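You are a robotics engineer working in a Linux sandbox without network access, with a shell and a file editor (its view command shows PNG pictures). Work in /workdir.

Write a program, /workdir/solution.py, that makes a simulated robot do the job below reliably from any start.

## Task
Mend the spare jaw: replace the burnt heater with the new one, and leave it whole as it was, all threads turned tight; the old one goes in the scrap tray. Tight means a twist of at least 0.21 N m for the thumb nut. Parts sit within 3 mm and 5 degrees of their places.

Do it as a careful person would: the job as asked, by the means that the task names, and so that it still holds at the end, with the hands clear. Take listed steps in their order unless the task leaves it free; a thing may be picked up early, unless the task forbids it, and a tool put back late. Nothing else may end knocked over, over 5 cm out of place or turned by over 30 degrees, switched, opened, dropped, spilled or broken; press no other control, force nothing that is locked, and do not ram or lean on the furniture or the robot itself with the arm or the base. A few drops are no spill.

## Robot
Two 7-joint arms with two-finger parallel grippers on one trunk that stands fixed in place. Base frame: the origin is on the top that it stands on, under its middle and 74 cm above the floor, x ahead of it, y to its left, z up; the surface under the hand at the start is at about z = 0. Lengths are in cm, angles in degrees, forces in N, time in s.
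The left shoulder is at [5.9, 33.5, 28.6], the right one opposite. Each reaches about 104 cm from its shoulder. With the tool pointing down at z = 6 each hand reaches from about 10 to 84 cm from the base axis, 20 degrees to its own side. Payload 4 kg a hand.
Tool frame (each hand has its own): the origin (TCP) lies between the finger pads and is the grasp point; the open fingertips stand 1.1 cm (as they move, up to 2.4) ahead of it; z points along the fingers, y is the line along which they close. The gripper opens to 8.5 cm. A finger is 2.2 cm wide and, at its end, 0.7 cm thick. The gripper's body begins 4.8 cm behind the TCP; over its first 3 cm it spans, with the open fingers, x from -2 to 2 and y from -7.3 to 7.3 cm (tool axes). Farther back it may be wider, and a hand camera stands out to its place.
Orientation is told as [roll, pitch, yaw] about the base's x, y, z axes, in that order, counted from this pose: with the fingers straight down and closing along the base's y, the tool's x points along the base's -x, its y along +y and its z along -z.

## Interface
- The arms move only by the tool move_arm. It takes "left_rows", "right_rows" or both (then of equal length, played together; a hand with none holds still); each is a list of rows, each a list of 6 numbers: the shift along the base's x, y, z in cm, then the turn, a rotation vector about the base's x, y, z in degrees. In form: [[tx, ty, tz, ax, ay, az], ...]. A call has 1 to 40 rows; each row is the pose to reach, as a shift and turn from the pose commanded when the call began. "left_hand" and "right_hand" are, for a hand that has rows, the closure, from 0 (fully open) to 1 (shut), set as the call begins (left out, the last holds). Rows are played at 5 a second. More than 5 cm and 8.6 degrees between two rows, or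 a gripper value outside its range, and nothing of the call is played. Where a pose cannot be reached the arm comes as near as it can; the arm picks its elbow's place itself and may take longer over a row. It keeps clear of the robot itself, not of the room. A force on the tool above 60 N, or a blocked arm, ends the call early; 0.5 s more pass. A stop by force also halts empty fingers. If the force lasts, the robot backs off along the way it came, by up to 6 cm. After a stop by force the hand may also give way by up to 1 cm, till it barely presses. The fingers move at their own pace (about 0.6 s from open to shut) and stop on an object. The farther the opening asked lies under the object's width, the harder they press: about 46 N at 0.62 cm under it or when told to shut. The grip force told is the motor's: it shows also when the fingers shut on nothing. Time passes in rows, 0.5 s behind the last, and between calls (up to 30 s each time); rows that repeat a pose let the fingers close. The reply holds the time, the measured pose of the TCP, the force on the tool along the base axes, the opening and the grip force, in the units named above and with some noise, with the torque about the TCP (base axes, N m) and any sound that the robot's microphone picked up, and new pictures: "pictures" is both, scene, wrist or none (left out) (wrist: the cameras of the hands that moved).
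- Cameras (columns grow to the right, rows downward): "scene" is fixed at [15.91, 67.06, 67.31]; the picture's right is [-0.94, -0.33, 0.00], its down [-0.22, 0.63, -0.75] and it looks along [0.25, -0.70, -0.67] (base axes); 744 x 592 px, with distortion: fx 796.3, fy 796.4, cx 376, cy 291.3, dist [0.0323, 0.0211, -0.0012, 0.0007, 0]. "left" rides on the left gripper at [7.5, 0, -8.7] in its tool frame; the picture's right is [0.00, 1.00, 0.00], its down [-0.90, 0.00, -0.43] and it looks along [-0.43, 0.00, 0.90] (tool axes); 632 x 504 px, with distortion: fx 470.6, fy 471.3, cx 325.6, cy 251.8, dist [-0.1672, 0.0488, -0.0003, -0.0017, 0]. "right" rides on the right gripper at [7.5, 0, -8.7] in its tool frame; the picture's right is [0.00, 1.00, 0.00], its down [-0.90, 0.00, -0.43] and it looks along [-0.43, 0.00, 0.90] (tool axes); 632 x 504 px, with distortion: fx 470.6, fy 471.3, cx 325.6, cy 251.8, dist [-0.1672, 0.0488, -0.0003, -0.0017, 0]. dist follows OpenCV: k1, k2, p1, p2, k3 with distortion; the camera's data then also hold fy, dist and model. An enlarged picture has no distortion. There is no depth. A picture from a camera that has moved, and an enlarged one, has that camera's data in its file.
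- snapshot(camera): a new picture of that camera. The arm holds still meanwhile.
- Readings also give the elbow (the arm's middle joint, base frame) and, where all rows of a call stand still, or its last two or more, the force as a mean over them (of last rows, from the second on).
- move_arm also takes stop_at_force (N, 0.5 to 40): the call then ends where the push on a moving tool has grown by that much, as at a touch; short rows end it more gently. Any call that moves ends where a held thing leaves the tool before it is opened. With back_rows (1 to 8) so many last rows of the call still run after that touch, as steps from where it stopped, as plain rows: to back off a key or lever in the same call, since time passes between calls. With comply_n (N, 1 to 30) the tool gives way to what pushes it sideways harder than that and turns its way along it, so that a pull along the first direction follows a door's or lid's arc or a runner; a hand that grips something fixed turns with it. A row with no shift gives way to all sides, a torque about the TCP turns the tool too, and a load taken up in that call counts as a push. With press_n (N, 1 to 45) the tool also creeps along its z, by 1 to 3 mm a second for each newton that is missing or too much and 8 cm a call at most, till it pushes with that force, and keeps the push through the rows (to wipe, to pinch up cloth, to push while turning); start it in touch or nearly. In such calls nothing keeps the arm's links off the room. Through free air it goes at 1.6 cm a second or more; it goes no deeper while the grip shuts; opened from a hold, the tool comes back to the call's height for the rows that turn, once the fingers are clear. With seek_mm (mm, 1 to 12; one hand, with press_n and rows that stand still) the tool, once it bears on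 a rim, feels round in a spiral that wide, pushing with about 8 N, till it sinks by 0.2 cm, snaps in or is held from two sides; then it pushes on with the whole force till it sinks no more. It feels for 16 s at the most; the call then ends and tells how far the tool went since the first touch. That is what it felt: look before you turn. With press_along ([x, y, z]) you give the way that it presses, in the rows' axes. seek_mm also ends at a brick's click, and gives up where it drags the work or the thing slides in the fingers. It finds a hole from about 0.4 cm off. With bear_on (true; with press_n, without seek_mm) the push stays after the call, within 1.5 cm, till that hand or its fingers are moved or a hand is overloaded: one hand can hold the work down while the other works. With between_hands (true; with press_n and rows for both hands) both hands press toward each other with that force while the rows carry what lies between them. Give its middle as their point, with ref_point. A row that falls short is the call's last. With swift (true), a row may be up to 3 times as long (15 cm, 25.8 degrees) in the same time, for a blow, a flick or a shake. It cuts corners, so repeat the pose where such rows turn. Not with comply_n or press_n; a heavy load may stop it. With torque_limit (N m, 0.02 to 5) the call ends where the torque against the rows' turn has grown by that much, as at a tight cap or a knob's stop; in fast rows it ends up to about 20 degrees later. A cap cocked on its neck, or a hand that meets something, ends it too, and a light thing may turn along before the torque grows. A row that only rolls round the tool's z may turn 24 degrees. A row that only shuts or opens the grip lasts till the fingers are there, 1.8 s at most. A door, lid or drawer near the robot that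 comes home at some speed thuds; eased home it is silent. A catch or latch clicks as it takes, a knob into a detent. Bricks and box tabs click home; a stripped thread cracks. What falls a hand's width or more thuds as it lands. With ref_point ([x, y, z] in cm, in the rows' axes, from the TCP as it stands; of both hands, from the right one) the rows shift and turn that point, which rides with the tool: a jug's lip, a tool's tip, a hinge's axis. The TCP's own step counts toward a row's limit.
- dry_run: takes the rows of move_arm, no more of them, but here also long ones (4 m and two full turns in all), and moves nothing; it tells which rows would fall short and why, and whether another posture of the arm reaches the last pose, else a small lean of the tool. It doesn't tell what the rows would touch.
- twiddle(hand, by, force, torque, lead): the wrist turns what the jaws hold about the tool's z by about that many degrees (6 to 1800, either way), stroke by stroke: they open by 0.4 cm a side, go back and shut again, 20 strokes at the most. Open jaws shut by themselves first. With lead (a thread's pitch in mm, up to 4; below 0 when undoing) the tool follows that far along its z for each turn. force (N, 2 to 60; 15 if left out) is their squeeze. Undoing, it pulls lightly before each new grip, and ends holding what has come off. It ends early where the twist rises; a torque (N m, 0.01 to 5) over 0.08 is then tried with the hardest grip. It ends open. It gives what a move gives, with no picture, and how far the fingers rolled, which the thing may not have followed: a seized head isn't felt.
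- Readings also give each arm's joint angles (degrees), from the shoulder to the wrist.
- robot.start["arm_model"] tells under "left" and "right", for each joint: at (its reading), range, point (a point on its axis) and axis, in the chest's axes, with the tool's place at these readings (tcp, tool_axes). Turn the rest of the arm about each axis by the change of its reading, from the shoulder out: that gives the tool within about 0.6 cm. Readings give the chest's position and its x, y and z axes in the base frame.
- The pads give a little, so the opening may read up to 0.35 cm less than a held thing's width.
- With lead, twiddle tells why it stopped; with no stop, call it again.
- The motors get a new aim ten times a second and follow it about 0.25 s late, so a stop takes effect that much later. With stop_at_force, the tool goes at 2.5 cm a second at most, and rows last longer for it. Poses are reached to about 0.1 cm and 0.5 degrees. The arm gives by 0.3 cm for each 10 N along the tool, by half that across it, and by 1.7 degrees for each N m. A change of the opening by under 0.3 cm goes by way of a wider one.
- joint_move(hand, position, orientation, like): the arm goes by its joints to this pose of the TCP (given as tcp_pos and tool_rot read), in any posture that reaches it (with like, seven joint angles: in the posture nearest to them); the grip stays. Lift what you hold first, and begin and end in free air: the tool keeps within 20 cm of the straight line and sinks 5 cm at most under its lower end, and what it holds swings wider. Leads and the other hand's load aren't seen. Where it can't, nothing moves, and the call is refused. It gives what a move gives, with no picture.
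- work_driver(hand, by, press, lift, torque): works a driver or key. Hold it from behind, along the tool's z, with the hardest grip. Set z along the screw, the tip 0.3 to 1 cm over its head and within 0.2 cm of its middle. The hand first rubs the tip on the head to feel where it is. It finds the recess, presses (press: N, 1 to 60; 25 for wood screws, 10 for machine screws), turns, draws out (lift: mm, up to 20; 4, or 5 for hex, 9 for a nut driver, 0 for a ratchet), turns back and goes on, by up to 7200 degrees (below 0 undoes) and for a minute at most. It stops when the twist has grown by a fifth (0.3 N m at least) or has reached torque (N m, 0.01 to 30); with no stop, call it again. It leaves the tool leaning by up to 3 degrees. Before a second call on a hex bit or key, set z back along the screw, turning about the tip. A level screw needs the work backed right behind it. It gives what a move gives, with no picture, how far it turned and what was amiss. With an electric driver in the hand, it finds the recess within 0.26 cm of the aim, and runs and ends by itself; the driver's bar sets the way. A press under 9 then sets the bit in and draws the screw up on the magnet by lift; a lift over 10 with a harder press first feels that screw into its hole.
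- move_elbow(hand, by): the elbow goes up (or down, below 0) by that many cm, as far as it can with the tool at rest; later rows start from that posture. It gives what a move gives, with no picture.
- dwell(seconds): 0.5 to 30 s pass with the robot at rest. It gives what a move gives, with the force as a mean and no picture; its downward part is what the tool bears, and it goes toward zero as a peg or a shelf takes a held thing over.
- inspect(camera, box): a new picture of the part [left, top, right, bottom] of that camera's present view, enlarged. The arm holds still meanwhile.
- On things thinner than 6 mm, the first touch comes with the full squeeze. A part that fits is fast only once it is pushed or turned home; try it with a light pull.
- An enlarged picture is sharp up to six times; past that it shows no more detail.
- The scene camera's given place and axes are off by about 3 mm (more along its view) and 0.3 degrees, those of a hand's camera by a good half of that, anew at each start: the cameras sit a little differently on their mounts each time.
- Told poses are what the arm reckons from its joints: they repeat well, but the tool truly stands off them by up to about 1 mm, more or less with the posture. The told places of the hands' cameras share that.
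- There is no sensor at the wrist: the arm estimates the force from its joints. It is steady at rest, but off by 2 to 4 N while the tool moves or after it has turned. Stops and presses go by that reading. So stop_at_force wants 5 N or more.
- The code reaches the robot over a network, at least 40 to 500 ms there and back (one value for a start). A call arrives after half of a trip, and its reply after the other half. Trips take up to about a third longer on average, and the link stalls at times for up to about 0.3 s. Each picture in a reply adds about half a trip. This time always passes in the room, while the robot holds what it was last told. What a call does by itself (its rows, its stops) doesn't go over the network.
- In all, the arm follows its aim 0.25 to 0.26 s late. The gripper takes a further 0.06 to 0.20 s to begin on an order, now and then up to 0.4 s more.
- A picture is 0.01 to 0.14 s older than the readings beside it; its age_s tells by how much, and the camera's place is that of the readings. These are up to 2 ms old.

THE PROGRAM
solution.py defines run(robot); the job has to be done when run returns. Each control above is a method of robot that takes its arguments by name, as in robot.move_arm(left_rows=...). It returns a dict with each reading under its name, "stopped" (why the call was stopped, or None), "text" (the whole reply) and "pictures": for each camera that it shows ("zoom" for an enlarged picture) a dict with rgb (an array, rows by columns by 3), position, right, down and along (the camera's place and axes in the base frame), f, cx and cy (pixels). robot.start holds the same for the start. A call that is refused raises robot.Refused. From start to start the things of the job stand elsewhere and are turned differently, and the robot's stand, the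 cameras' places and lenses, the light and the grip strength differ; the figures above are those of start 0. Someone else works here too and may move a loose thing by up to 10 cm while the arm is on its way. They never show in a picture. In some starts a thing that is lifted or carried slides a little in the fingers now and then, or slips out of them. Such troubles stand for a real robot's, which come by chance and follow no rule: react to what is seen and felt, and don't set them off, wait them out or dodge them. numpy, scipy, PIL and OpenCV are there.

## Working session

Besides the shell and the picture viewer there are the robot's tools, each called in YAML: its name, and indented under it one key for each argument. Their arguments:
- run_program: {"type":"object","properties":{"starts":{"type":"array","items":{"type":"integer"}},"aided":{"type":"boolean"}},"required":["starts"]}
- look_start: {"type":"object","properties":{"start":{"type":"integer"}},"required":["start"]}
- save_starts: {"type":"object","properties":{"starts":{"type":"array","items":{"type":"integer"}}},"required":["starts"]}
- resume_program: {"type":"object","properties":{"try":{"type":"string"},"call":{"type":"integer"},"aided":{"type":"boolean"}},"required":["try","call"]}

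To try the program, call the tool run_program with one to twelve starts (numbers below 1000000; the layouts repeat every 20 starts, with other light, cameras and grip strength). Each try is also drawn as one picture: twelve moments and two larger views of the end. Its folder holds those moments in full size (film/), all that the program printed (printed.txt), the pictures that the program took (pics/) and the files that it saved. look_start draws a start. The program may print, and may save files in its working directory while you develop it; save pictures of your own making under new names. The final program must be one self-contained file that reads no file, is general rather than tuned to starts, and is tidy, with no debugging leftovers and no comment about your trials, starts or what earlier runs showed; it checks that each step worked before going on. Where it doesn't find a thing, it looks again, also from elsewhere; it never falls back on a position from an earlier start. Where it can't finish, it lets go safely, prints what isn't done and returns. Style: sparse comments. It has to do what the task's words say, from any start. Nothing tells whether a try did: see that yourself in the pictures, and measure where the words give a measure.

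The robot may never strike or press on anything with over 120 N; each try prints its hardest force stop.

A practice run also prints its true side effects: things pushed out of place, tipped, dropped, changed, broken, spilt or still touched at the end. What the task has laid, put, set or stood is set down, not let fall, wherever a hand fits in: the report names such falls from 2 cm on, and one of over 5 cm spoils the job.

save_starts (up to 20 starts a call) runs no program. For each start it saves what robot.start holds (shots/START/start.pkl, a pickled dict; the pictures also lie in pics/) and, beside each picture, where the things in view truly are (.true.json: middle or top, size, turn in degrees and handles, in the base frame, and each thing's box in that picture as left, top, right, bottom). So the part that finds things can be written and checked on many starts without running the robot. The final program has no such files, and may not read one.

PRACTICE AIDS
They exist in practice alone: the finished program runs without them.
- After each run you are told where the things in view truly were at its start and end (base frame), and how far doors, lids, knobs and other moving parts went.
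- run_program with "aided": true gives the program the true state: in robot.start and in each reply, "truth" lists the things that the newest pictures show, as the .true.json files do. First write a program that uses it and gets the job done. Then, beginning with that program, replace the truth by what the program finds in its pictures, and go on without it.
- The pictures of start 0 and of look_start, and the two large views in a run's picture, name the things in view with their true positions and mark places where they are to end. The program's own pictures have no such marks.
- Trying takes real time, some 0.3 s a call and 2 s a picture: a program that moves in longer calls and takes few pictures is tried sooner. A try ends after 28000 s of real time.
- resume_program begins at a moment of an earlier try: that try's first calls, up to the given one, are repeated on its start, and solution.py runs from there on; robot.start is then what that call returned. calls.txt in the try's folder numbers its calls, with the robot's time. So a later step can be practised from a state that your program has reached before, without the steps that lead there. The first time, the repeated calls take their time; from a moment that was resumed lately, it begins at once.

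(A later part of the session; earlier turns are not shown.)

```bash
cd /workdir && cat src/head.py src/kin.py src/view.py src/edges.py src/things.py
```

```text
"""Replace the burnt heater of the spare sealing jaw.

Lengths are in cm and angles in degrees, in the robot's base frame. What stands flat on the bench
has a place (x, y, yaw). A part or a hand has a pose (x, y, z, yaw, pitch); at pitch 0 a part is
the right way up and a hand points down.
"""
from copy import copy
from dataclasses import dataclass, replace
from itertools import chain, islice, product

import cv2
import numpy as np
from scipy import ndimage
from scipy.optimize import least_squares
from scipy.spatial.distance import cdist
from scipy.spatial.transform import Rotation

UP = np.array([0.0, 0.0, 1.0])
DOWN = np.diag([-1.0, 1.0, -1.0])


class Mishap(Exception):
    """A step did not go as it should."""


def sin(angle):
    return np.sin(np.radians(angle))


def cos(angle):
    return np.cos(np.radians(angle))


def unit(vectors):
    return vectors / (np.linalg.norm(vectors, axis=-1, keepdims=True) + 1e-12)


def turn(vector):
    return Rotation.from_rotvec(vector, degrees=True).as_matrix()


def turn_between(a, b):
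    return Rotation.from_matrix(b @ np.swapaxes(a, -1, -2)).as_rotvec(degrees=True)


def axes(yaw, pitch=0.0, roll=0.0):
    angles = np.stack(np.broadcast_arrays(roll, pitch, yaw), -1)
    return Rotation.from_euler("xyz", angles.reshape(-1, 3), degrees=True).as_matrix().reshape(*angles.shape, 3)


def tool_axes(yaw, pitch):
    return axes(yaw, pitch) @ DOWN


def wrap(angle, period=360.0):
    return (angle + period / 2) % period - period / 2


def ramp(values, low, high):
    return np.clip((values - low) / (high - low), 0, 1)


def at_height(poses, z):
    poses = np.array(poses, float)
    poses[..., 2] = z
    return poses


def turned(poses, yaw, pitch=0.0):
    return poses + np.multiply.outer(yaw, [0, 0, 0, 1, 0]) + np.multiply.outer(pitch, [0, 0, 0, 0, 1])


def pose_at(places, z, pitch=0.0):
    places = np.asarray(places, float)
    return turned(np.concatenate([at_height(places, z), 0 * places[..., :2]], -1), places[..., 2], pitch)


def frame(place, z=0.0):
    return axes(place[2]), at_height(place, z)


class Chain:
    """The joints of one arm. All methods work on batches of postures."""

    def __init__(self, model, start):
        chest, origin = np.array(start["chest axes"]), np.array(start["chest position"])
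        self.zero = np.array(model["at"])
        self.limits = np.array(model["range"])
        self.axes = np.array(model["axis"]) @ chest
        self.axes /= np.linalg.norm(self.axes, axis=1, keepdims=True)
        self.points = np.array(model["point"] + [model["tcp"]]) @ chest + origin
        self.tool = Rotation.from_matrix((np.array(model["tool_axes"]) @ chest).T).as_matrix()
        self.skew = np.cross(np.eye(3), self.axes[:, None])

    def frames(self, q):
        angles = np.radians(q - self.zero)[:, :, None, None]
        turns = np.eye(3) + np.sin(angles) * self.skew + (1 - np.cos(angles)) * (self.skew @ self.skew)
        rot = np.tile(np.eye(3), (len(q), 1, 1))
        points, axes = [np.tile(self.points[0], (len(q), 1))], []
        for i in range(7):
            axes.append(rot @ self.axes[i])
            rot = rot @ turns[:, i]
            points.append(points[-1] + rot @ (self.points[i + 1] - self.points[i]))
        return np.stack(points, 1), np.stack(axes, 1), rot @ self.tool

    def step(self, q, pos, rot, free=np.ones(7)):
        """One least-motion step towards a pose; also gives how far off the pose was."""
        points, axes, now = self.frames(q)
        lever = np.cross(axes, points[:, 7:] - points[:, :7]) / 30
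        jac = np.concatenate([lever, axes], 2) * free[:, None]
        error = np.hstack([(pos - points[:, 7]) / 30, np.radians(turn_between(now, rot))])
        gram = np.swapaxes(jac, 1, 2) @ jac + 1e-4 * np.eye(6)
        move = np.degrees(jac @ np.linalg.solve(gram, error[..., None]))[..., 0]
        move /= np.maximum(1, np.abs(move).max(1, keepdims=True) / 25)
        return q + move, 30 * np.linalg.norm(error, axis=1)


class View:
    """A picture with its camera. `mount` corrects the camera's told place and axes."""

    def __init__(self, picture, mount=None, opening=None):
        self.rgb = np.asarray(picture["rgb"], np.float32)[..., :3]
        self.smooth = cv2.GaussianBlur(self.rgb, (0, 0), 0.8)
        self.opening, self.tool = opening, None
        self.size = np.array(self.rgb.shape[1::-1])
        self.told_position = np.array(picture["position"], float)
        told = np.array([picture["right"], picture["down"], picture["along"]])
        self.told_axes = Rotation.from_matrix(told).as_matrix()
        self.focal = np.array([picture["f"], picture.get("fy", picture["f"])])
        self.centre = np.array([picture["cx"], picture["cy"]])
        self.dist = picture.get("dist", np.zeros(5))
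        self.set_mount(np.zeros(6) if mount is None else mount)
        self.sort_colours()

    def sort_colours(self):
        """Rate each pixel, from 0 to 1, as lit, green table top, red, surely bare, and yellow."""
        red, green, blue = np.log(self.smooth + 6).transpose(2, 0, 1)
        tint = np.stack([green - red, green - blue, green])
        greenish = (tint[0] > 0.15) & (tint[1] > 0) & (tint[1] < 0.4)
        usual = np.median(tint[:, greenish], 1) if greenish.mean() > 0.02 else np.array([0.32, 0.2, 4.7])
        over_red, over_blue, light = tint - usual[:, None, None].astype(np.float32)
        self.lit = ramp(light, -1.1, -0.8)
        self.table = ramp(over_red, -0.22, -0.14) * ramp(-np.abs(over_blue), -0.3, -0.2)
        self.red = ramp(-over_red, 0.6, 0.75) * ramp(-over_blue, -0.1, 0.05)
        self.bare = np.maximum(self.table * ramp(over_red, -0.12, -0.06), self.red)
        self.yellow = ramp(over_blue, 0.4, 0.6) * ramp(-over_red, 0.3, 0.4)

    def set_mount(self, mount):
        self.position = self.told_position + mount[:3] @ self.told_axes
        self.axes = turn(mount[3:]) @ self.told_axes

    def project(self, points):
        local = (points - self.position) @ self.axes.T
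        depth = np.maximum(local[..., 2], 1e-3)
        x, y = local[..., 0] / depth, local[..., 1] / depth
        k1, k2, p1, p2, k3 = self.dist
        r2 = np.minimum(x * x + y * y, 2.0)
        gain = 1 + r2 * (k1 + r2 * (k2 + r2 * k3))
        u = x * gain + 2 * p1 * x * y + p2 * (r2 + 2 * x * x)
        v = y * gain + 2 * p2 * x * y + p1 * (r2 + 2 * y * y)
        return np.clip(np.stack([u, v], -1) * self.focal + self.centre, -1e4, 1e4)

    def sample(self, image, pixels, outside=0.0):
        """Values of an image at a 2-D array of pixels."""
        return cv2.remap(image, pixels.astype(np.float32), None, cv2.INTER_LINEAR,
                         borderMode=cv2.BORDER_CONSTANT, borderValue=(outside,) * 3)

    def sees(self, points):
        """Which points lie in the picture and not behind the fingers."""
        pixels = self.project(points)
        inside = ((pixels > 4) & (pixels < self.size - 5)).all(-1)
        if self.opening is None:
            return inside
        side, low = np.moveaxis((pixels - self.centre) / self.focal, -1, 0)
        beyond = np.abs(side) - 0.039 * self.opening
        return inside & ~((beyond > -0.01) & (low > 0.07) & (beyond < 0.12 + 1.2 * (low - 0.07)))


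@dataclass
class Edges:
    """Points on a thing's edges in its own frame, with the way that the edges run.

    Level outlines run anticlockwise. `sign` tells whether the picture gets redder (1) or less
    red (-1) outwards; 0 is any change.
    """
    points: np.ndarray
    tangents: np.ndarray
    sign: np.ndarray

    def __add__(self, other):
        return Edges(*(np.concatenate([a, b]) for a, b in zip(vars(self).values(), vars(other).values())))

    def only(self, keep):
        return Edges(self.points[keep], self.tangents[keep], self.sign[keep])

    def facing(self, eye):
        """How far the eye stands outside each point of a level outline."""
        return ((eye - self.points) * np.cross(self.tangents, UP)).sum(1)

    def in_view(self, view, rot, origin):
        """The points in the base frame, their pixels, and the direction across the edge in the picture."""
        points = self.points @ rot.T + origin
        pixels = view.project(points)
        along = view.project(points + 0.01 * self.tangents @ rot.T) - pixels
        return points, pixels, unit(along[:, ::-1] * [-1, 1])


def lines(starts, ends, step=0.2, sign=0, least=8):
    points, tangents = [], []
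    for start, end in zip(np.array(starts, float), np.array(ends, float)):
        length = np.linalg.norm(end - start)
        trim = min(0.2, length / 8)
        run = np.linspace(trim, length - trim, int(max(least, (length - 2 * trim) / step)))[:, None]
        points.append(start + run * unit(end - start))
        tangents.append(0 * run + unit(end - start))
    return Edges(np.vstack(points), np.vstack(tangents), np.full(sum(map(len, points)), sign))


def corners(half_x, half_y, z, centre=(0, 0)):
    return np.array([[1, 1, 0], [-1, 1, 0], [-1, -1, 0], [1, -1, 0]]) * [half_x, half_y, 0] + [*centre, z]


def loop(points, step=0.2, sign=0):
    return lines(points, np.roll(points, -1, 0), step, sign)


def circle(radius, z, centre=(0, 0), count=48):
    spokes = axes(np.linspace(0, 360, count, endpoint=False))
    return Edges(spokes[..., 0] * radius + [*centre, z], spokes[..., 1], np.zeros(count, int))


def hidden(points, eye, boxes):
    """Which points have one of the boxes (low corner, high corner) between them and the eye."""
    ray = eye - points
    ray = np.where(np.abs(ray) < 1e-9, 1e-9, ray)
    result = np.zeros(len(points), bool)
    for box in boxes:
        a, b = (np.array(box)[:, None] - points) / ray
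        enter, leave = np.minimum(a, b).max(1), np.maximum(a, b).min(1)
        result |= (enter < leave) & (leave > 0) & (enter < 1)
    return result


def match_edges(view, edges, rot, origin, reach):
    """For each edge point in sight, the nearby pixel on a picture edge that runs the same way."""
    points, pixels, normals = edges.in_view(view, rot, origin)
    steps = np.arange(-reach - 1, reach + 1.1, 0.5)
    profile = view.sample(view.smooth, pixels[:, None] + normals[:, None] * steps[:, None])
    slope = profile[:, 2:] - profile[:, :-2]
    signed = edges.sign[:, None] * (slope[..., 0] - slope[..., 1])
    strength = np.where(edges.sign[:, None] == 0, np.linalg.norm(slope, axis=2), signed)
    steps = steps[1:-1]
    peaks = (strength[:, 1:-1] >= strength[:, 2:]) & (strength[:, 1:-1] > strength[:, :-2])
    rating = peaks * np.sqrt(np.maximum(strength[:, 1:-1], 0)) * np.exp(-0.5 * (steps[1:-1] / reach) ** 2)
    best, rows = rating.argmax(1) + 1, np.arange(len(points))
    before, peak, after = (strength[rows, best + k] for k in (-1, 0, 1))
    offset = steps[best] + 0.25 * (before - after) / np.minimum(before - 2 * peak + after, -1e-6)
    seen = view.sees(points)
    weight = np.where(rating.max(1) > 0, np.clip((peak - 2) / 6, 0, 1), 0)
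    return edges.points[seen], (pixels + normals * offset[:, None])[seen], normals[seen], weight[seen]


def fit_edges(targets, guess, spread, reaches, tolerance=1.0):
    """Adjust some values till the edges of each target (view, shape, place) meet those of its picture.

    `place(values, view)` gives the shape's pose. Returns the values and the share of edge points that fit.
    """
    values = guess = np.array(guess, float)

    def misses(values, matches):
        parts = []
        for (view, _, place), (points, pixels, normals, _) in zip(targets, matches):
            rot, origin = place(values, view)
            parts.append(((view.project(points @ rot.T + origin) - pixels) * normals).sum(1))
        return np.concatenate(parts)

    for reach in reaches:
        matches = []
        for view, shape, place in targets:
            rot, origin = place(values, view)
            matches.append(match_edges(view, shape((view.position - origin) @ rot), rot, origin, reach))
        weight = np.concatenate([match[3] for match in matches])
        if len(weight) < 12:
            return values, 0.0

        def cost(values):
            miss = misses(values, matches) * 4 / reach
            return np.r_[weight * np.sign(miss) * np.sqrt(np.log1p(miss ** 2)), (values - guess) / spread]

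        values = least_squares(cost, values, x_scale=spread, max_nfev=15).x
    return values, float(np.mean(weight * (np.abs(misses(values, matches)) < tolerance)))


STUD = 6.2
STUD_TOP = 8.3
PLATE_HALF = (11.5, 5.24)
TRAY_HALF = (8.0, 5.5)
TRAY_FLOOR = 0.5


@dataclass(eq=False)
class Kind:
    """A sort of loose part. Its frame has the origin in its middle and x along its length.

    `seat` is the height of its middle on the jaw, `bite` how far over its underside the fingers end,
    `marks` are the holes, seams and ribs on its faces, `pitches` and `rolls` the ways in which it may lie.
    It has a `top` if it matters which way up it is.
    """
    name: str
    half: tuple
    seat: float
    bite: float
    opening: float
    marks: Edges
    pitches: tuple
    rolls: tuple = (0,)
    top: bool = False
    hub: tuple = ()
    dark: bool = False

    @property
    def round(self):
        return self.half[0] == self.half[1]

    def rest(self, pitch=0.0):
        """How high its middle is over its lowest point."""
        return self.half[0] * np.abs(sin(pitch)) + self.half[2] * np.abs(cos(pitch))

    def rim(self, half_x, half_y, z):
        return circle(half_x, z) if self.round else loop(corners(half_x, half_y, z), 0.3)

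    def face(self, eye):
        """The edges that show best from above."""
        rim = self.rim(*self.half)
        if not (self.round or self.top):
            rim.points[(np.abs(rim.tangents[:, 0]) < 0.5) & (rim.facing(eye) > 0.5), 2] *= -1
        return rim + self.marks.only(self.marks.points[:, 2] == self.half[2])

    def outline(self, eye):
        """All the edges that can be seen from the eye."""
        half_x, half_y, top = self.half
        radius, neck = self.hub or (0, -top)
        blocks = [(half_x, half_y, neck, top)] + [(radius, radius, -top, neck)] * bool(self.hub)
        edges = self.marks
        for half_x, half_y, low, high in blocks:
            sides = unit(np.cross(eye, UP)) * [[half_x], [-half_x]] if self.round else corners(half_x, half_y, 0)
            edges += self.rim(half_x, half_y, low) + self.rim(half_x, half_y, high)
            edges += lines(at_height(sides, low), at_height(sides, high))
        x, y, z = (edges.points + np.multiply.outer([0.1, 0.3, 0.6, 1.0, 1.5], unit(eye - edges.points))).T
        behind = np.zeros(len(x), bool)
        for half_x, half_y, low, high in blocks:
            beside = np.hypot(x, y) - half_x if self.round else np.maximum(np.abs(x) - half_x, np.abs(y) - half_y)
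            behind |= (np.max([beside, low - z, z - high], 0) < -0.02).any(1)
        return edges.only(~behind)


def bore(radius, half_height, x=0.0):
    return circle(radius, half_height, (x, 0), 28) + circle(radius, -half_height, (x, 0), 28)


RIBS = lines(*[[(x, y, 1.0) for y in (-1.12, -0.48, -0.08, 0.48, 1.12)] for x in (-4.6, 4.6)], step=0.6)
BAR_MARKS = bore(0.45, 0.9, STUD) + bore(0.45, 0.9, -STUD) + RIBS + loop(corners(4.7, 0.88, -0.9), 0.3)
SEAMS = loop(corners(0.8, 0.76, 3.7)[:, ::-1]) + loop(corners(0.8, 0.76, -3.7)[:, ::-1])
LEANS = tuple(range(-56, 57, 8))

NUT = Kind("thumb nut", (1.47, 1.47, 0.8), 8.2, 0.2, 4.2, bore(0.43, 0.8), (0, 25, 55, 90, 125, 155, 180),
           top=True, hub=(0.9, -0.2))
SLEEVE = Kind("spacer sleeve", (1.05, 1.05, 0.8), 6.6, 0.45, 3.6, bore(0.47, 0.8), (0, 25, 55, 90))
BAR = Kind("crimp bar", (7.5, 1.5, 0.9), 4.9, 0.25, 4.4, BAR_MARKS, (*LEANS, 90), (0, 45, -45, 90), top=True)
BAR_ON_EDGE = replace(BAR, half=(7.5, 0.9, 1.5))
HEATER = Kind("new heater", (4.5, 0.76, 0.8), 4.3, 0.55, 3.0, SEAMS, LEANS, (0, 45))
BURNT = replace(HEATER, name="burnt heater", bite=0.6, dark=True)

JAW_BLOCKS = [((-8.25, -2.45, 0), (8.25, 2.45, 3.9)), ((-2.7, 2.5, 0), (2.7, 4.7, 3.0)),
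              ((-7.7, -1.7, 4), (7.7, 1.7, 6.1)),
              ((-STUD - 1.6, -1.6, 5), (-STUD + 1.6, 1.6, 9.1)), ((STUD - 1.6, -1.6, 5), (STUD + 1.6, 1.6, 9.1))]


def jaw_edges(eye):
    """The fixed edges of the jaw: its red plate, the label on it and the brass body."""
    plate = loop(corners(*PLATE_HALF, 0.74, (0, 0.24)), sign=-1)
    plate.points[plate.facing(eye) > 0, 2] = 0
    body = loop(corners(8.29, 2.51, 4.0), sign=1)
    edges = plate + loop(corners(7.53, 0.715, 0.79, (0, -3.92)), sign=1) + body.only(body.facing(eye) < 0)
    return edges.only(~hidden(edges.points, eye, JAW_BLOCKS))


def fingertip_edges(_):
    """The front and inner edges of the open fingertips, in the tool's frame."""
    ends = np.array([[(0.86, 4.355, 1.1), (-0.9, 4.28, 1.1)], [(0.86, 4.955, 1.1), (0.7, 4.28, 1.1)]])
    return lines(*ends, least=24) + lines(*ends * [1, -1, 1], least=24)
```

```bash
cd /workdir && cat src/find.py src/room.py src/plan.py src/arm.py
```

```text
def search(view, evidence, z, half, centre, radius, cell, band, is_round=False):
    """Where a level rectangle or disc of high evidence, with low evidence round it, best fits.

    Gives up to four (score, x, y, yaw), the best first; a perfect fit scores 1.
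    """
    span = np.arange(-radius - half[0] - band[1], radius + half[0] + band[1], cell)
    x, y = np.meshgrid(span + centre[0], span + centre[1])
    points = np.stack([x, y, np.full_like(x, z)], -1)
    plan = view.sample(evidence, view.project(points)) * view.sees(points)
    count = int((np.hypot(*half) + band[1]) / cell) + 1
    u, v = np.meshgrid(*[np.arange(-count, count + 1) * cell] * 2)
    best, best_yaw = np.full(x.shape, -1.0), np.zeros(x.shape)
    for yaw in [0] if is_round else range(0, 180, 5):
        local = np.stack([u, v], -1) @ axes(yaw)[:2, :2]
        depth = np.hypot(u, v) - half[0] if is_round else (np.abs(local) - half).max(-1)
        inside, outside = depth < 0, (depth > band[0]) & (depth < band[1])
        kernel = (inside / inside.sum() - outside / outside.sum()) / 2
        score = cv2.filter2D(plan.astype(np.float32), -1, kernel, borderType=cv2.BORDER_CONSTANT)
        best_yaw[score > best] = yaw
        best = np.maximum(best, score)
    best[np.hypot(x - centre[0], y - centre[1]) > radius] = -1
    peaks = np.argwhere((best == ndimage.maximum_filter(best, int(3 / cell))) & (best > 0.3))
    return sorted(((best[i, j], x[i, j], y[i, j], best_yaw[i, j]) for i, j in peaks), reverse=True)[:4]


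def snap(view, shape, guess, z, span, swing):
    """The place near a guess at which the shape lies on the most edges."""
    shifts = np.stack(np.meshgrid(*[np.linspace(-span, span, 21)] * 2, [0]), -1).reshape(-1, 1, 3)
    best = (-1.0, guess)
    for yaw in guess[2] + np.arange(-swing, swing + 0.1):
        rot, origin = frame([*guess[:2], yaw], z)
        points, _, across = shape((view.position - origin) @ rot).in_view(view, rot, origin)
        pixels = view.project(points + shifts)
        slope = view.sample(view.smooth, pixels + across) - view.sample(view.smooth, pixels - across)
        strength = np.linalg.norm(slope, axis=2)
        score = (strength / (strength + 20) * view.sees(points + shifts)).mean(1)
        best = max(best, (score.max(), np.r_[guess[:2] + shifts[score.argmax(), 0, :2], yaw]), key=lambda b: b[0])
    return best[1]


def find_jaw(views, centre=(40, 0), radius=55):
    fits = [(None, 0.6)]
    for view in views:
        for score, *guess in search(view, view.red - view.table, 0.8, PLATE_HALF, centre, radius, 0.4, (0.4, 2.0))[:1]:
            for flip in (0, 180) if score > 0.45 else ():
                start = snap(view, jaw_edges, guess + UP * flip, 0.0, 1.0, 4)
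                target = (view, jaw_edges, lambda values, _: frame(values))
                fits.append(fit_edges([target], start, np.array([1, 1, 3]), (8, 4, 2)))
    return max(fits, key=lambda fit: fit[1])[0]


def find_tray(views, centre=(40, 0), radius=55):
    found = [(0.6,)]
    for view in views:
        found += search(view, view.yellow - view.table, 2.0, TRAY_HALF, centre, radius, 0.4, (1.0, 2.5))
    return np.array(max(found)[1:]) if len(max(found)) > 1 else None


def calibrate(views, jaw):
    """Fit the jaw's place and the camera's mount to views of the jaw taken with open fingers."""

    def placed(pose):
        def place(values, view):
            view.set_mount(values[3:])
            return pose or frame(values[:3])
        return place

    targets = [(view, jaw_edges, placed(None)) for view in views]
    spread = np.array([1, 1, 3] + [0.2] * 6)
    values, _ = fit_edges(targets, np.r_[jaw, np.zeros(6)], spread, (8, 4, 2))
    for view in views:
        unmasked = copy(view)
        unmasked.opening = None
        targets.append((unmasked, fingertip_edges, placed(view.tool)))
    values, quality = fit_edges(targets, values, spread, (8, 4, 2, 2))
    return values[:3], values[3:], quality


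def part_candidates(view, kind, centre, radius):
    """Patches on the bench that have about the size of the part."""
    evidence = (1 - 2 * view.table) * (1 if kind.dark else view.lit)
    cell = 0.1 if kind.round and radius < 20 else 0.2
    return search(view, evidence, 2 * kind.rest(), kind.half[:2], centre, radius, cell, (0.3, 1.1), kind.round)


def fit_part(view, kind, guess, z, span=0.6):
    """The place of an upright part near a guess, and how well it fits."""
    start = snap(view, kind.face, np.array(guess, float), z, span, 0 if kind.round else 4)
    spread = np.array([0.3, 0.3, 0.01 if kind.round else 3])
    place, quality = fit_edges([(view, kind.face, lambda values, _: frame(values, z))], start, spread, (3, 2, 2), 1.5)
    rot, origin = frame(place, z)
    in_sight = view.sees(kind.face(UP * 100).points @ rot.T + origin).mean()
    return place, quality * min(1.0, in_sight / 0.9)


def fit_held(view, kind, rot, origin):
    """How an upright part lies off its expected pose: (along, across, up, pitch, yaw) in its frame, and the fit."""
    start = snap(view, kind.face, at_height(origin, np.degrees(np.arctan2(rot[1, 0], rot[0, 0]))), origin[2], 0.5, 0)

    def place(values, _):
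        return rot @ turn([0, values[3], values[4]]), origin + rot @ values[:3]

    guess = np.r_[(at_height(start, origin[2]) - origin) @ rot, 0, 0]
    spread = np.array([0.3, 0.1, 0.1, 1.0, 0.01 if kind.round else 0.5])
    return fit_edges([(view, kind.face, place)], guess, spread, (6, 3, 2), 1.5)


def edge_maps(view):
    """For eight directions, how well an edge across that direction stands out near each pixel."""
    down, right = np.gradient(view.smooth, axis=(0, 1))
    slopes = np.array([np.linalg.norm(right * cos(a) + down * sin(a), axis=2) for a in np.arange(8) * 22.5])
    steepest = slopes.max(0)
    maps = (slopes > 0.93 * steepest) * ramp(steepest, 1.5, 8).astype(np.float32)
    maps = [cv2.GaussianBlur(cv2.dilate(layer, np.ones((3, 3))), (0, 0), 1.8) for layer in maps]
    return np.array([layer - 0.7 * cv2.GaussianBlur(layer, (0, 0), 8) for layer in maps])


def edge_scores(view, maps, kind, rot, origins):
    """How much of the part's outline would lie on edges of the picture, at each of these origins."""
    middle = origins.mean(0)
    edges = kind.outline((view.position - middle) @ rot)
    points, _, across = edges.only(slice(None, None, len(edges.sign) // 32 + 1)).in_view(view, rot, middle)
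    way = np.rint(np.degrees(np.arctan2(across[:, 1], across[:, 0])) / 22.5).astype(int) % 8
    pixels = np.clip(view.project(points + (origins - middle)[:, None]) + 0.5, 0, view.size - 1).astype(int)
    return maps[way, pixels[..., 1], pixels[..., 0]].mean(1)


def rough_poses(views, kind, centre, radius, gap, cell=0.3):
    """Poses in which the part would be borne, cover no bare bench and lie on edges in all views, the best first."""
    span = np.arange(-radius, radius, cell)
    grid = np.stack(np.meshgrid(span + centre[0], span + centre[1], np.arange(0.2, 10, cell), indexing="ij"), -1)
    points, gaps = grid.reshape(len(span), -1, 3), gap(grid)
    seen = [view.sees(points) for view in views]
    bare = sum(view.sample(view.bare, view.project(points)) * s for view, s in zip(views, seen))
    solid = (bare < np.minimum(sum(seen) - 1.2, 1.3)).reshape(gaps.shape) & (gaps > 0.05)
    cells = np.argwhere(solid & (np.indices(solid.shape).sum(0) % 2 < 1 + kind.round))
    drop = np.minimum(gaps, grid[..., 2])[tuple(cells.T)]
    solid = np.pad(solid, 30, constant_values=((1, 1), (1, 1), (0, 1)))
    probes = np.vstack([np.eye(3), -np.eye(3)]) * (np.array(kind.half) - 0.35) / cell
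    maps, found = [edge_maps(view) for view in views], []
    for pitch, roll in product(kind.pitches, kind.rolls):
        borne = cells[drop < kind.rest(pitch) + 0.9 + 0.6 * bool(roll)]
        for yaw in range(0, 180, 6) if not kind.round else range(0, 360, 20) if pitch % 180 else [0]:
            rot, spots = axes(yaw, pitch, roll), borne
            for probe in np.rint(probes @ rot.T).astype(int):
                spots = spots[solid[tuple((spots + 30 + probe).T)]]
            origins, scores = grid[tuple(spots.T)], np.zeros(len(spots))
            for view, layers, keep in zip(views, maps, (800, 200, 40, 30)) if len(spots) else ():
                scores += edge_scores(view, layers, kind, rot, origins)
                best = np.argsort(-scores)[:keep]
                origins, scores = origins[best], scores[best]
            found += [(score, (*origin, yaw, pitch, roll)) for score, origin in zip(scores, origins)]
    return np.array([pose for _, pose in sorted(found, reverse=True)])


def locate(views, kind, centre, radius, gap):
    """Search for a part that may lie in any way. `gap` tells how far points are from known things.

    Gives the likeliest poses, each with its roll added and with how well it fits, the best first.
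    """
    poses, fits = rough_poses(views, kind, centre, radius, gap), []
    targets = [(view, kind.outline, lambda values, _: (axes(*values[3:]), values[:3])) for view in views]
    spread = np.array([0.4, 0.4, 0.4, 10, 10, 0.01 if kind.round else 10])
    while len(poses) and len(fits) < 36:
        guesses = [poses[0], poses[0] * [1, 1, 1, 1, 1, -1] + [0, 0, 0, 0, 180, 0]][:1 + (kind is BAR)]
        for guess, roll in product(guesses, (0,) if kind.round else (0, -18, 18)):
            fits.append(fit_edges(targets, guess + [0, 0, 0, 0, 0, roll], spread, (6, 4, 2), 1.2))
        spines = axes(*poses[:, 3:].T)[..., 2 if kind.round else 0]
        alike = (np.abs(spines @ spines[0]) > cos(14)) & (poses[:, 5] == poses[0, 5])
        poses = poses[~alike | (cdist(poses[:1, :3], poses[:, :3])[0] > 0.9)]
    return sorted(fits, key=lambda fit: -fit[1])


@dataclass
class Box:
    """An upright box that stands on the bench."""
    place: np.ndarray
    half: tuple
    top: float

    def __post_init__(self):
        self.rot, self.origin = frame(self.place)

    def distance(self, points):
        beyond = np.abs((points - self.origin) @ self.rot) - [*self.half, self.top]
        return np.linalg.norm(np.maximum(beyond, 0), axis=-1)


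def boxes_at(place, blocks):
    return [Box(place + axes(place[2]) @ [x, y, 0], half, top) for x, y, *half, top in blocks]


def jaw_boxes(place):
    """The plate, the brass body, the terminal block and the studs."""
    studs = [(x, 0, 0.3, 0.3, STUD_TOP) for x in (-STUD, STUD)]
    return boxes_at(place, [(0, 0.24, *PLATE_HALF, 0.8), (0, 0, 8.3, 2.5, 4.0), (0, 3.6, 2.7, 1.1, 3.0), *studs])


def tray_boxes(place):
    x, y = np.array(TRAY_HALF) - 0.2
    walls = [(side * x, 0, 0.2, y, 3.0) for side in (-1, 1)] + [(0, side * y, x, 0.2, 3.0) for side in (-1, 1)]
    return boxes_at(place, [(0, 0, x, y, TRAY_FLOOR), *walls])


def part_box(kind, pose):
    return Box(pose[[0, 1, 3]], (kind.rest(pose[4] + 90), kind.half[1]), pose[2] + kind.rest(pose[4]))


class Room:
    """What stands round the arms: boxes for known things, and a height map for the rest.

    The map starts high and is carved down wherever a picture shows bare bench.
    """
    CORNER = np.array([-25.0, -70.0, 0.0])
    UNSEEN = 30

    def __init__(self):
        self.cells = np.moveaxis(np.mgrid[:130, :141, :1], 0, -1)[:, :, 0] + self.CORNER
        self.height = np.full(self.cells.shape[:2], self.UNSEEN)
        self.things = {"mast": [Box(np.array([-1.8, 0, 0]), (9.5, 2.9), 11.5), Box(np.zeros(3), (4.6, 4.6), 7.0)]}
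        self.back, self.wall = np.zeros(3), np.inf
        self.field = None

    def boxes(self, without=None):
        return [box for owner, boxes in self.things.items() if owner is not without for box in boxes]

    def note(self, owner, boxes):
        self.things[owner] = boxes
        self.field = None

    def carve(self, view):
        bare = cv2.erode(view.table, np.ones((3, 3), np.uint8))
        for level in range(0, self.UNSEEN, 2):
            points = self.cells + UP * level
            free = (view.sample(bare, view.project(points)) > 0.8) & view.sees(points)
            self.height[free] = np.minimum(self.height[free], level)
        self.field = None

    def put_wall(self, back):
        """Take a wall to stand where the bench ends in this direction."""
        self.back, self.wall = back, np.percentile(self.cells[self.height == 0] @ back, 99.5) - 3

    def gap_to_things(self, points, without=None):
        return np.min([box.distance(points) for box in self.boxes(without)], 0)

    def gaps(self, points, fingers, tcp):
        """How far each point is from everything. Fingers may go into what the TCP is right above."""
        if self.field is None:
            height = ndimage.grey_opening(np.where(self.gap_to_things(self.cells) < 2.0, 0, self.height), 3)
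            height[height <= 2] = -1
            self.field = ndimage.distance_transform_edt(np.arange(self.UNSEEN + 15) > height[..., None])
        gaps = ndimage.map_coordinates(self.field, np.moveaxis(points - self.CORNER, -1, 0), order=1, mode="nearest")
        gaps = np.minimum(gaps, self.wall - points @ self.back)
        for box in self.boxes():
            inside = box.distance(at_height(tcp, 0))[:, None] < 1.0
            gaps = np.where(fingers & inside, gaps, np.minimum(gaps, box.distance(points)))
        return np.where(fingers, gaps, np.minimum(gaps, points[..., 2]))

    def spots(self, part, near, yaws):
        """Poses on bare bench for a part, with the free width round each."""
        length, breadth = part.kind.half
        bare = ndimage.grey_opening(self.height, 2) == 0
        free = np.minimum(ndimage.distance_transform_edt(bare), self.gap_to_things(self.cells, without=part))
        cells = self.cells[::2, ::2].reshape(-1, 3)
        cells = cells[np.linalg.norm(cells[:, :2] - near, axis=1) < 32]
        poses = np.vstack([at_height(cells, yaw) for yaw in yaws])
        along = np.stack([np.cos(np.radians(poses[:, 2])), np.sin(np.radians(poses[:, 2]))])
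        spine = poses[:, :2].T[..., None] + along[..., None] * np.linspace(-1, 1, 7) * (length - breadth)
        width = ndimage.map_coordinates(free, spine - self.CORNER[:2, None, None], order=1).min(1) - breadth
        return poses[width > 2.5], width[width > 2.5]


TIP = 2.35
CARRY = 12.6
HIGH = 38.0
WIDE = 8.6
CAMERA = np.array([7.5, 0.0, -8.8])
PARKED = np.array([0.0, -20.0, 0.0, 75.0, 0.0, 60.0, 90.0])
POLE = np.c_[np.linspace([-0.5, 0, 13], [-22, 0, 92], 20), np.full(20, 3.0)]


def hand_spheres(opening):
    """The hand as spheres (x, y, z, radius) in the tool's frame; the first six are the fingers."""
    half = opening / 2
    fingers = [(x, side * (half + 0.2), 1.6, 0.7) for x in (-0.5, 0.5) for side in (-1, 1)]
    fingers += [(0, side * (half + 1.2), -1.5, 1.5) for side in (-1, 1)]
    return np.array(fingers + [(0, y, -6.8, 2.4) for y in (-5, 0, 5)] + [(0, 0, -11.5, 4.5), (7.5, 0, -10.8, 3.0)])


def link_centres(points):
    return np.concatenate([points[:, 2:7], (points[:, [2, 3, 5]] + points[:, [3, 4, 6]]) / 2], 1)


@dataclass
class Plan:
    """A route of hand poses. With a posture, the arm swings into it first."""
    cost: float
    arm: "Arm"
    posture: np.ndarray
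    lead: np.ndarray
    route: np.ndarray
    index: int


class Planner:
    """Picks, out of many routes, those that one arm can follow with room to spare."""

    def __init__(self, chain, other, sign, room):
        self.chain, self.sign, self.room = chain, sign, room
        self.shoulder = chain.points[0, :2]
        parked = other.frames(PARKED[None])[0]
        bases = [(*arm.points[0, :2], z, 6.0) for arm in (chain, other) for z in (4, 12, 20, 28)]
        self.body = np.vstack([POLE, bases, np.c_[link_centres(parked)[0], np.full(8, 6.0)], [*parked[0, 7], 10.0]])

    def azimuth(self, poses):
        away = poses[..., :2] - self.shoulder
        return np.degrees(np.arctan2(away[..., 1], away[..., 0]))

    def off_middle(self, poses):
        """How far the hand is turned from the middle of its wrist's range."""
        return poses[..., 3] - self.azimuth(poses) - 180

    def unwind(self, routes):
        """Shift the yaws by full turns into the wrist's range; a turn on the spot keeps its size and sense."""
        routes = np.array(routes, float)
        shifts = wrap(self.off_middle(routes)) - self.off_middle(routes)
        for i in range(1, routes.shape[1]):
            on_the_spot = (routes[:, i, :2] == routes[:, i - 1, :2]).all(1)
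            shifts[on_the_spot, i] = shifts[on_the_spot, i - 1]
        routes[..., 3] += shifts
        return routes

    def ready(self, poses):
        """High poses in front of the robot, from which these poses can be approached."""
        reach = np.clip(np.linalg.norm(poses[:, :2] - self.shoulder, axis=1), 32, 46)
        azimuth = np.radians(np.clip(self.azimuth(poses), -55, 55))
        place = self.shoulder + reach[:, None] * np.c_[np.cos(azimuth), np.sin(azimuth)]
        return np.c_[place, np.full(len(poses), HIGH), poses[:, 3], np.zeros(len(poses))]

    def postures(self, poses, swivel):
        q = np.tile([0.0, 30, 0, 90, 0, 60, 0], (len(poses), 1))
        q[:, 0], q[:, 6] = -self.sign * self.azimuth(poses), -self.sign * self.off_middle(poses)
        rot = tool_axes(poses[:, 3], poses[:, 4])
        for share in np.minimum(np.arange(12) / 6, 1):
            q[:, 2] = swivel * share
            q, _ = self.chain.step(q, poses[:, :3], rot, np.array([1.0, 1, 0, 1, 1, 1, 1]))
        return q

    def clearance(self, q, poses, hand, load):
        points, _, rot = self.chain.frames(q)
        heading = np.c_[np.cos(np.radians(poses[:, 3])), np.sin(np.radians(poses[:, 3])), np.zeros(len(q))]
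        tips = points[:, 7] + TIP * rot[:, :, 2]
        ends = at_height(tips, np.maximum(tips[:, 2] + 0.8, 11.5))[:, None] + heading[:, None] * [[load], [-load]]
        centres = np.concatenate([points[:, 7:] + hand[:, :3] @ np.swapaxes(rot, 1, 2), link_centres(points), ends], 1)
        radii = np.r_[hand[:, 3], np.full(8, 5.0), 1.2, 1.2]
        fingers = np.arange(len(radii)) < 6
        to_body = cdist(centres.reshape(-1, 3), self.body[:, :3]) - self.body[:, 3]
        return np.minimum(self.room.gaps(centres, fingers, points[:, 7]), to_body.min(1).reshape(len(q), -1)) - radii

    def risks(self, q, routes, hand, load):
        """Follow each route from its posture; rate how near it comes to things and to the joints' ends."""
        low, high = self.chain.limits.T
        least, wanted = np.repeat([[-0.4, 0.5, 0.3], [1.2, 3.5, 1.2]], [6, len(hand) + 2, 2], 1)
        gaps, margin = np.full((len(q), len(least)), np.inf), np.full(len(q), np.inf)
        alive, q = np.arange(len(q)), q.copy()
        for leg in range(routes.shape[1] - 1):
            change = routes[:, leg + 1] - routes[:, leg]
            count = int(np.ceil((np.abs(change[alive]) / [5, 5, 6, 20, 10]).max(initial=0)))
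            for share in np.linspace(0, 1, count + 1)[1:]:
                if not len(alive):
                    break
                poses = routes[alive, leg] + change[alive] * share
                rot, now = tool_axes(poses[:, 3], poses[:, 4]), q[alive]
                for _ in range(3):
                    now, error = self.chain.step(now, poses[:, :3], rot)
                q[alive] = now
                slack = np.minimum(now - low, high - now) - [0, 0, 0, 0, 0, 0, 8]
                margin[alive] = np.minimum(margin[alive], np.where(error < 0.3, slack.min(1), -1))
                gaps[alive] = np.minimum(gaps[alive], self.clearance(now, poses, hand, load))
                alive = alive[(margin[alive] > 3) & (gaps[alive] > least).all(1)]
        risk = 2.5 * np.maximum(wanted - gaps, 0).sum(1) + 0.5 * np.maximum(20 - margin, 0) + np.abs(q[:, 2]) / 15
        return np.where(np.isin(np.arange(len(q)), alive), risk, np.inf)

    def choose(self, arm, routes, costs, opening, load, swing):
        """The best plans for these routes, from where the arm is or, with `swing`, from a fresh posture."""
        routes = self.unwind(routes)
        ready, now = self.ready(routes[:, 0]), np.tile(arm.pose, (len(routes), 1))
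        entries = [(swivel, ready, ready, 6 + abs(swivel) / 10) for swivel in (0, -40, 40) if swing]
        if not arm.parked:
            entries.append((np.nan, now, at_height(now, max(arm.pose[2], CARRY)), 0))
        swivels = np.repeat([entry[0] for entry in entries], len(routes))
        paths = np.vstack([np.concatenate([np.stack(entry[1:3], 1), routes], 1) for entry in entries])
        effort = np.abs(np.diff(paths, axis=1)) @ [0.03, 0.03, 0.03, 0.012, 0]
        effort = effort.sum(1) + (np.abs(self.off_middle(paths[:, 2:])).max(1) / 105) ** 4
        effort += np.concatenate([costs + entry[3] for entry in entries])

        order, plans, size = np.argsort(effort), [], 32
        while len(order) and not (plans and plans[0].cost < effort[order[0]] + 3 + size / 32):
            batch, order, size = order[:size], order[size:], 2 * size
            fresh = ~np.isnan(swivels[batch])
            q = np.tile(arm.joints, (len(batch), 1))
            if fresh.any():
                q[fresh] = self.postures(paths[batch[fresh], 0], swivels[batch[fresh]])
            risks = self.risks(q, paths[batch], hand_spheres(opening), load)
            plans += [Plan(effort[i] + risk, arm, posture if anew else None, paths[i, 1], paths[i, 2:], i % len(routes))
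                      for i, risk, posture, anew in zip(batch, risks, q, fresh) if np.isfinite(risk)]
            plans.sort(key=lambda plan: plan.cost)
        return plans


class Arm:
    """One arm, with its camera and the pose that it was last told to take."""

    def __init__(self, robot, side, room):
        self.robot, self.side, self.reply = robot, side, robot.start
        self.sign = 1 if side == "left" else -1
        chains = [Chain(robot.start["arm_model"][name], robot.start) for name in ("left", "right")[::self.sign]]
        self.planner = Planner(*chains, self.sign, room)
        view = View(robot.start["pictures"][side])
        self.camera_axes, self.camera_place = view.told_axes @ self.rot, (view.told_position - self.tcp) @ self.rot
        self.mount = np.zeros(6)
        self.parked = False
        self.load = None
        self.sync()

    def reading(self, name):
        return np.array(self.reply[f"{self.side}_{name}"], float)

    @property
    def tcp(self):
        return self.reading("tcp_pos")

    @property
    def rot(self):
        return Rotation.from_euler("xyz", self.reading("tool_rot"), degrees=True).as_matrix() @ DOWN

    @property
    def joints(self):
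        return self.reading("joint angles")

    @property
    def width(self):
        return float(self.reading("grip_width"))

    @property
    def lag(self):
        """How far the hand is held below the height that it was told."""
        return self.aim[2] - self.tcp[2]

    @property
    def pose(self):
        _, pitch, yaw = Rotation.from_matrix(self.aim_rot @ DOWN).as_euler("xyz", degrees=True)
        rough = self.planner.azimuth(self.aim) + 180 - self.sign * self.joints[6]
        return np.r_[self.aim, rough + wrap(yaw - rough), pitch]

    def grips(self, part):
        return abs(self.width - 2 * part.kind.half[1]) < 0.35

    def sync(self):
        self.aim, self.aim_rot = self.tcp, self.rot

    def call(self, control, **arguments):
        try:
            self.reply = getattr(self.robot, control)(**arguments)
        except self.robot.Refused as refusal:
            raise Mishap(f"{control} was refused: {refusal}") from refusal

    def rows(self, poses):
        turns = turn_between(self.aim_rot, tool_axes(poses[:, 3], poses[:, 4]))
        for before, now in zip(turns, turns[1:]):
            if np.linalg.norm(now - before) > 180:
                now *= 1 - 360 / np.linalg.norm(now)
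        return np.c_[poses[:, :3] - self.aim, turns]

    def play(self, poses, opening=None, **options):
        """Run through the poses, one to a row. Tells whether the last one was reached without a stop."""
        if opening is not None:
            options[f"{self.side}_hand"] = float(np.clip(1 - opening / 8.6, 0, 1))
        self.call("move_arm", **{f"{self.side}_rows": self.rows(poses).tolist()}, **options)
        if "left the tool" in self.reply["text"]:
            self.sync()
            if self.load:
                raise Mishap("it left the fingers")
            return self.move(poses[-1], **options)
        if not self.reply["stopped"]:
            self.aim, self.aim_rot = poses[-1, :3].copy(), tool_axes(*poses[-1, 3:])
        elif "on the row's line" in self.reply["text"]:
            self.aim = at_height(self.aim, self.tcp[2])
        else:
            self.sync()
        if self.load and not self.grips(self.load):
            raise Mishap("it is no longer in the fingers")
        return not self.reply["stopped"]

    def move(self, goal, step=4.0, **options):
        start = self.pose
        count = int(np.ceil(max(np.linalg.norm((goal - start)[:3]) / step, np.hypot(*(goal - start)[3:]) / 8, 1)))
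        poses = np.linspace(start, goal, count + 1)[1:]
        calls = int(np.ceil(max(count / 40, np.hypot(*(goal - start)[3:]) / 175)))
        return all(self.play(part, **options) for part in np.array_split(poses, calls))

    def go(self, goal, step=4.0, opening=None):
        """Move through free air, and make sure that the hand arrives."""
        if opening is None and np.abs(goal - self.pose).max() < 0.03:
            return
        for _ in range(3):
            if not self.move(goal, step, opening=opening):
                raise Mishap(f"the {self.side} arm was stopped on its way")
            miss, skew = self.tcp - self.aim, turn_between(self.aim_rot, self.rot)
            if np.linalg.norm(miss) < 0.2 and np.linalg.norm(skew) < 1.0:
                self.aim, self.aim_rot = self.aim + 0.3 * miss, turn(0.3 * skew) @ self.aim_rot
                return
            self.sync()
            if "out of reach" in self.reply["text"]:
                break
        raise Mishap(f"the {self.side} arm fell short of its goal")

    def grip(self, opening):
        self.play(self.pose[None], opening)

    def lower(self, z, step=0.14, force=7):
        """Go straight down by feel. Gives the height reached."""
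        for _ in range(3):
            before = self.tcp[2]
            if self.move(at_height(self.pose, z), step, stop_at_force=force):
                break
            if self.tcp[2] < z + 0.35 or self.tcp[2] > before - 0.1:
                break
        return self.tcp[2]

    def twist(self, goal, pull=0.0, wait=3, **options):
        """Roll the hand to a pose, after some still rows for the fingers. `pull` lifts it early on."""
        start = self.pose
        poses = np.linspace(start, goal, int(np.ceil(abs(goal[3] - start[3]) / 11.9)) + 2)[1:]
        poses[:, 2] += pull * np.minimum(np.arange(1, len(poses) + 1) / 3, 1)
        return self.play(np.vstack([np.tile(start, (wait, 1)), poses]), **options)

    def can_follow(self, route):
        legs = zip(np.vstack([self.pose, route]), route)
        poses = np.vstack([np.linspace(a, b, int(abs(b[3] - a[3]) / 60) + 2)[1:] for a, b in legs])
        reply = self.robot.dry_run(**{f"{self.side}_rows": self.rows(poses).tolist()})
        return "every row is in reach" in reply["text"]

    def swing(self, posture):
        """Draw the hand up and back, then go by the joints into another posture."""
        if self.tcp[2] < HIGH - 1:
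            self.move(at_height(self.pose, max(self.pose[2], CARRY)))
            self.move(self.planner.ready(self.pose[None])[0])
            if self.tcp[2] < HIGH - 8:
                self.sync()
                raise Mishap(f"the {self.side} hand cannot be drawn up")
        points, _, rot = self.planner.chain.frames(posture[None])
        orientation = Rotation.from_matrix(rot[0] @ DOWN).as_euler("xyz", degrees=True)
        self.call("joint_move", hand=self.side, position=points[0, 7].tolist(), orientation=orientation.tolist(),
                  like=posture.tolist())
        self.sync()
        self.parked = posture is PARKED

    def park(self):
        if not self.parked:
            self.swing(PARKED)

    def look(self):
        """A picture of the hand's camera, with the tool's pose at that moment."""
        view = View(self.robot.snapshot(camera=self.side)["pictures"][self.side], self.mount, self.width)
        rot = view.told_axes.T @ self.camera_axes
        view.tool = rot, view.told_position - rot @ self.camera_place
        return view
```

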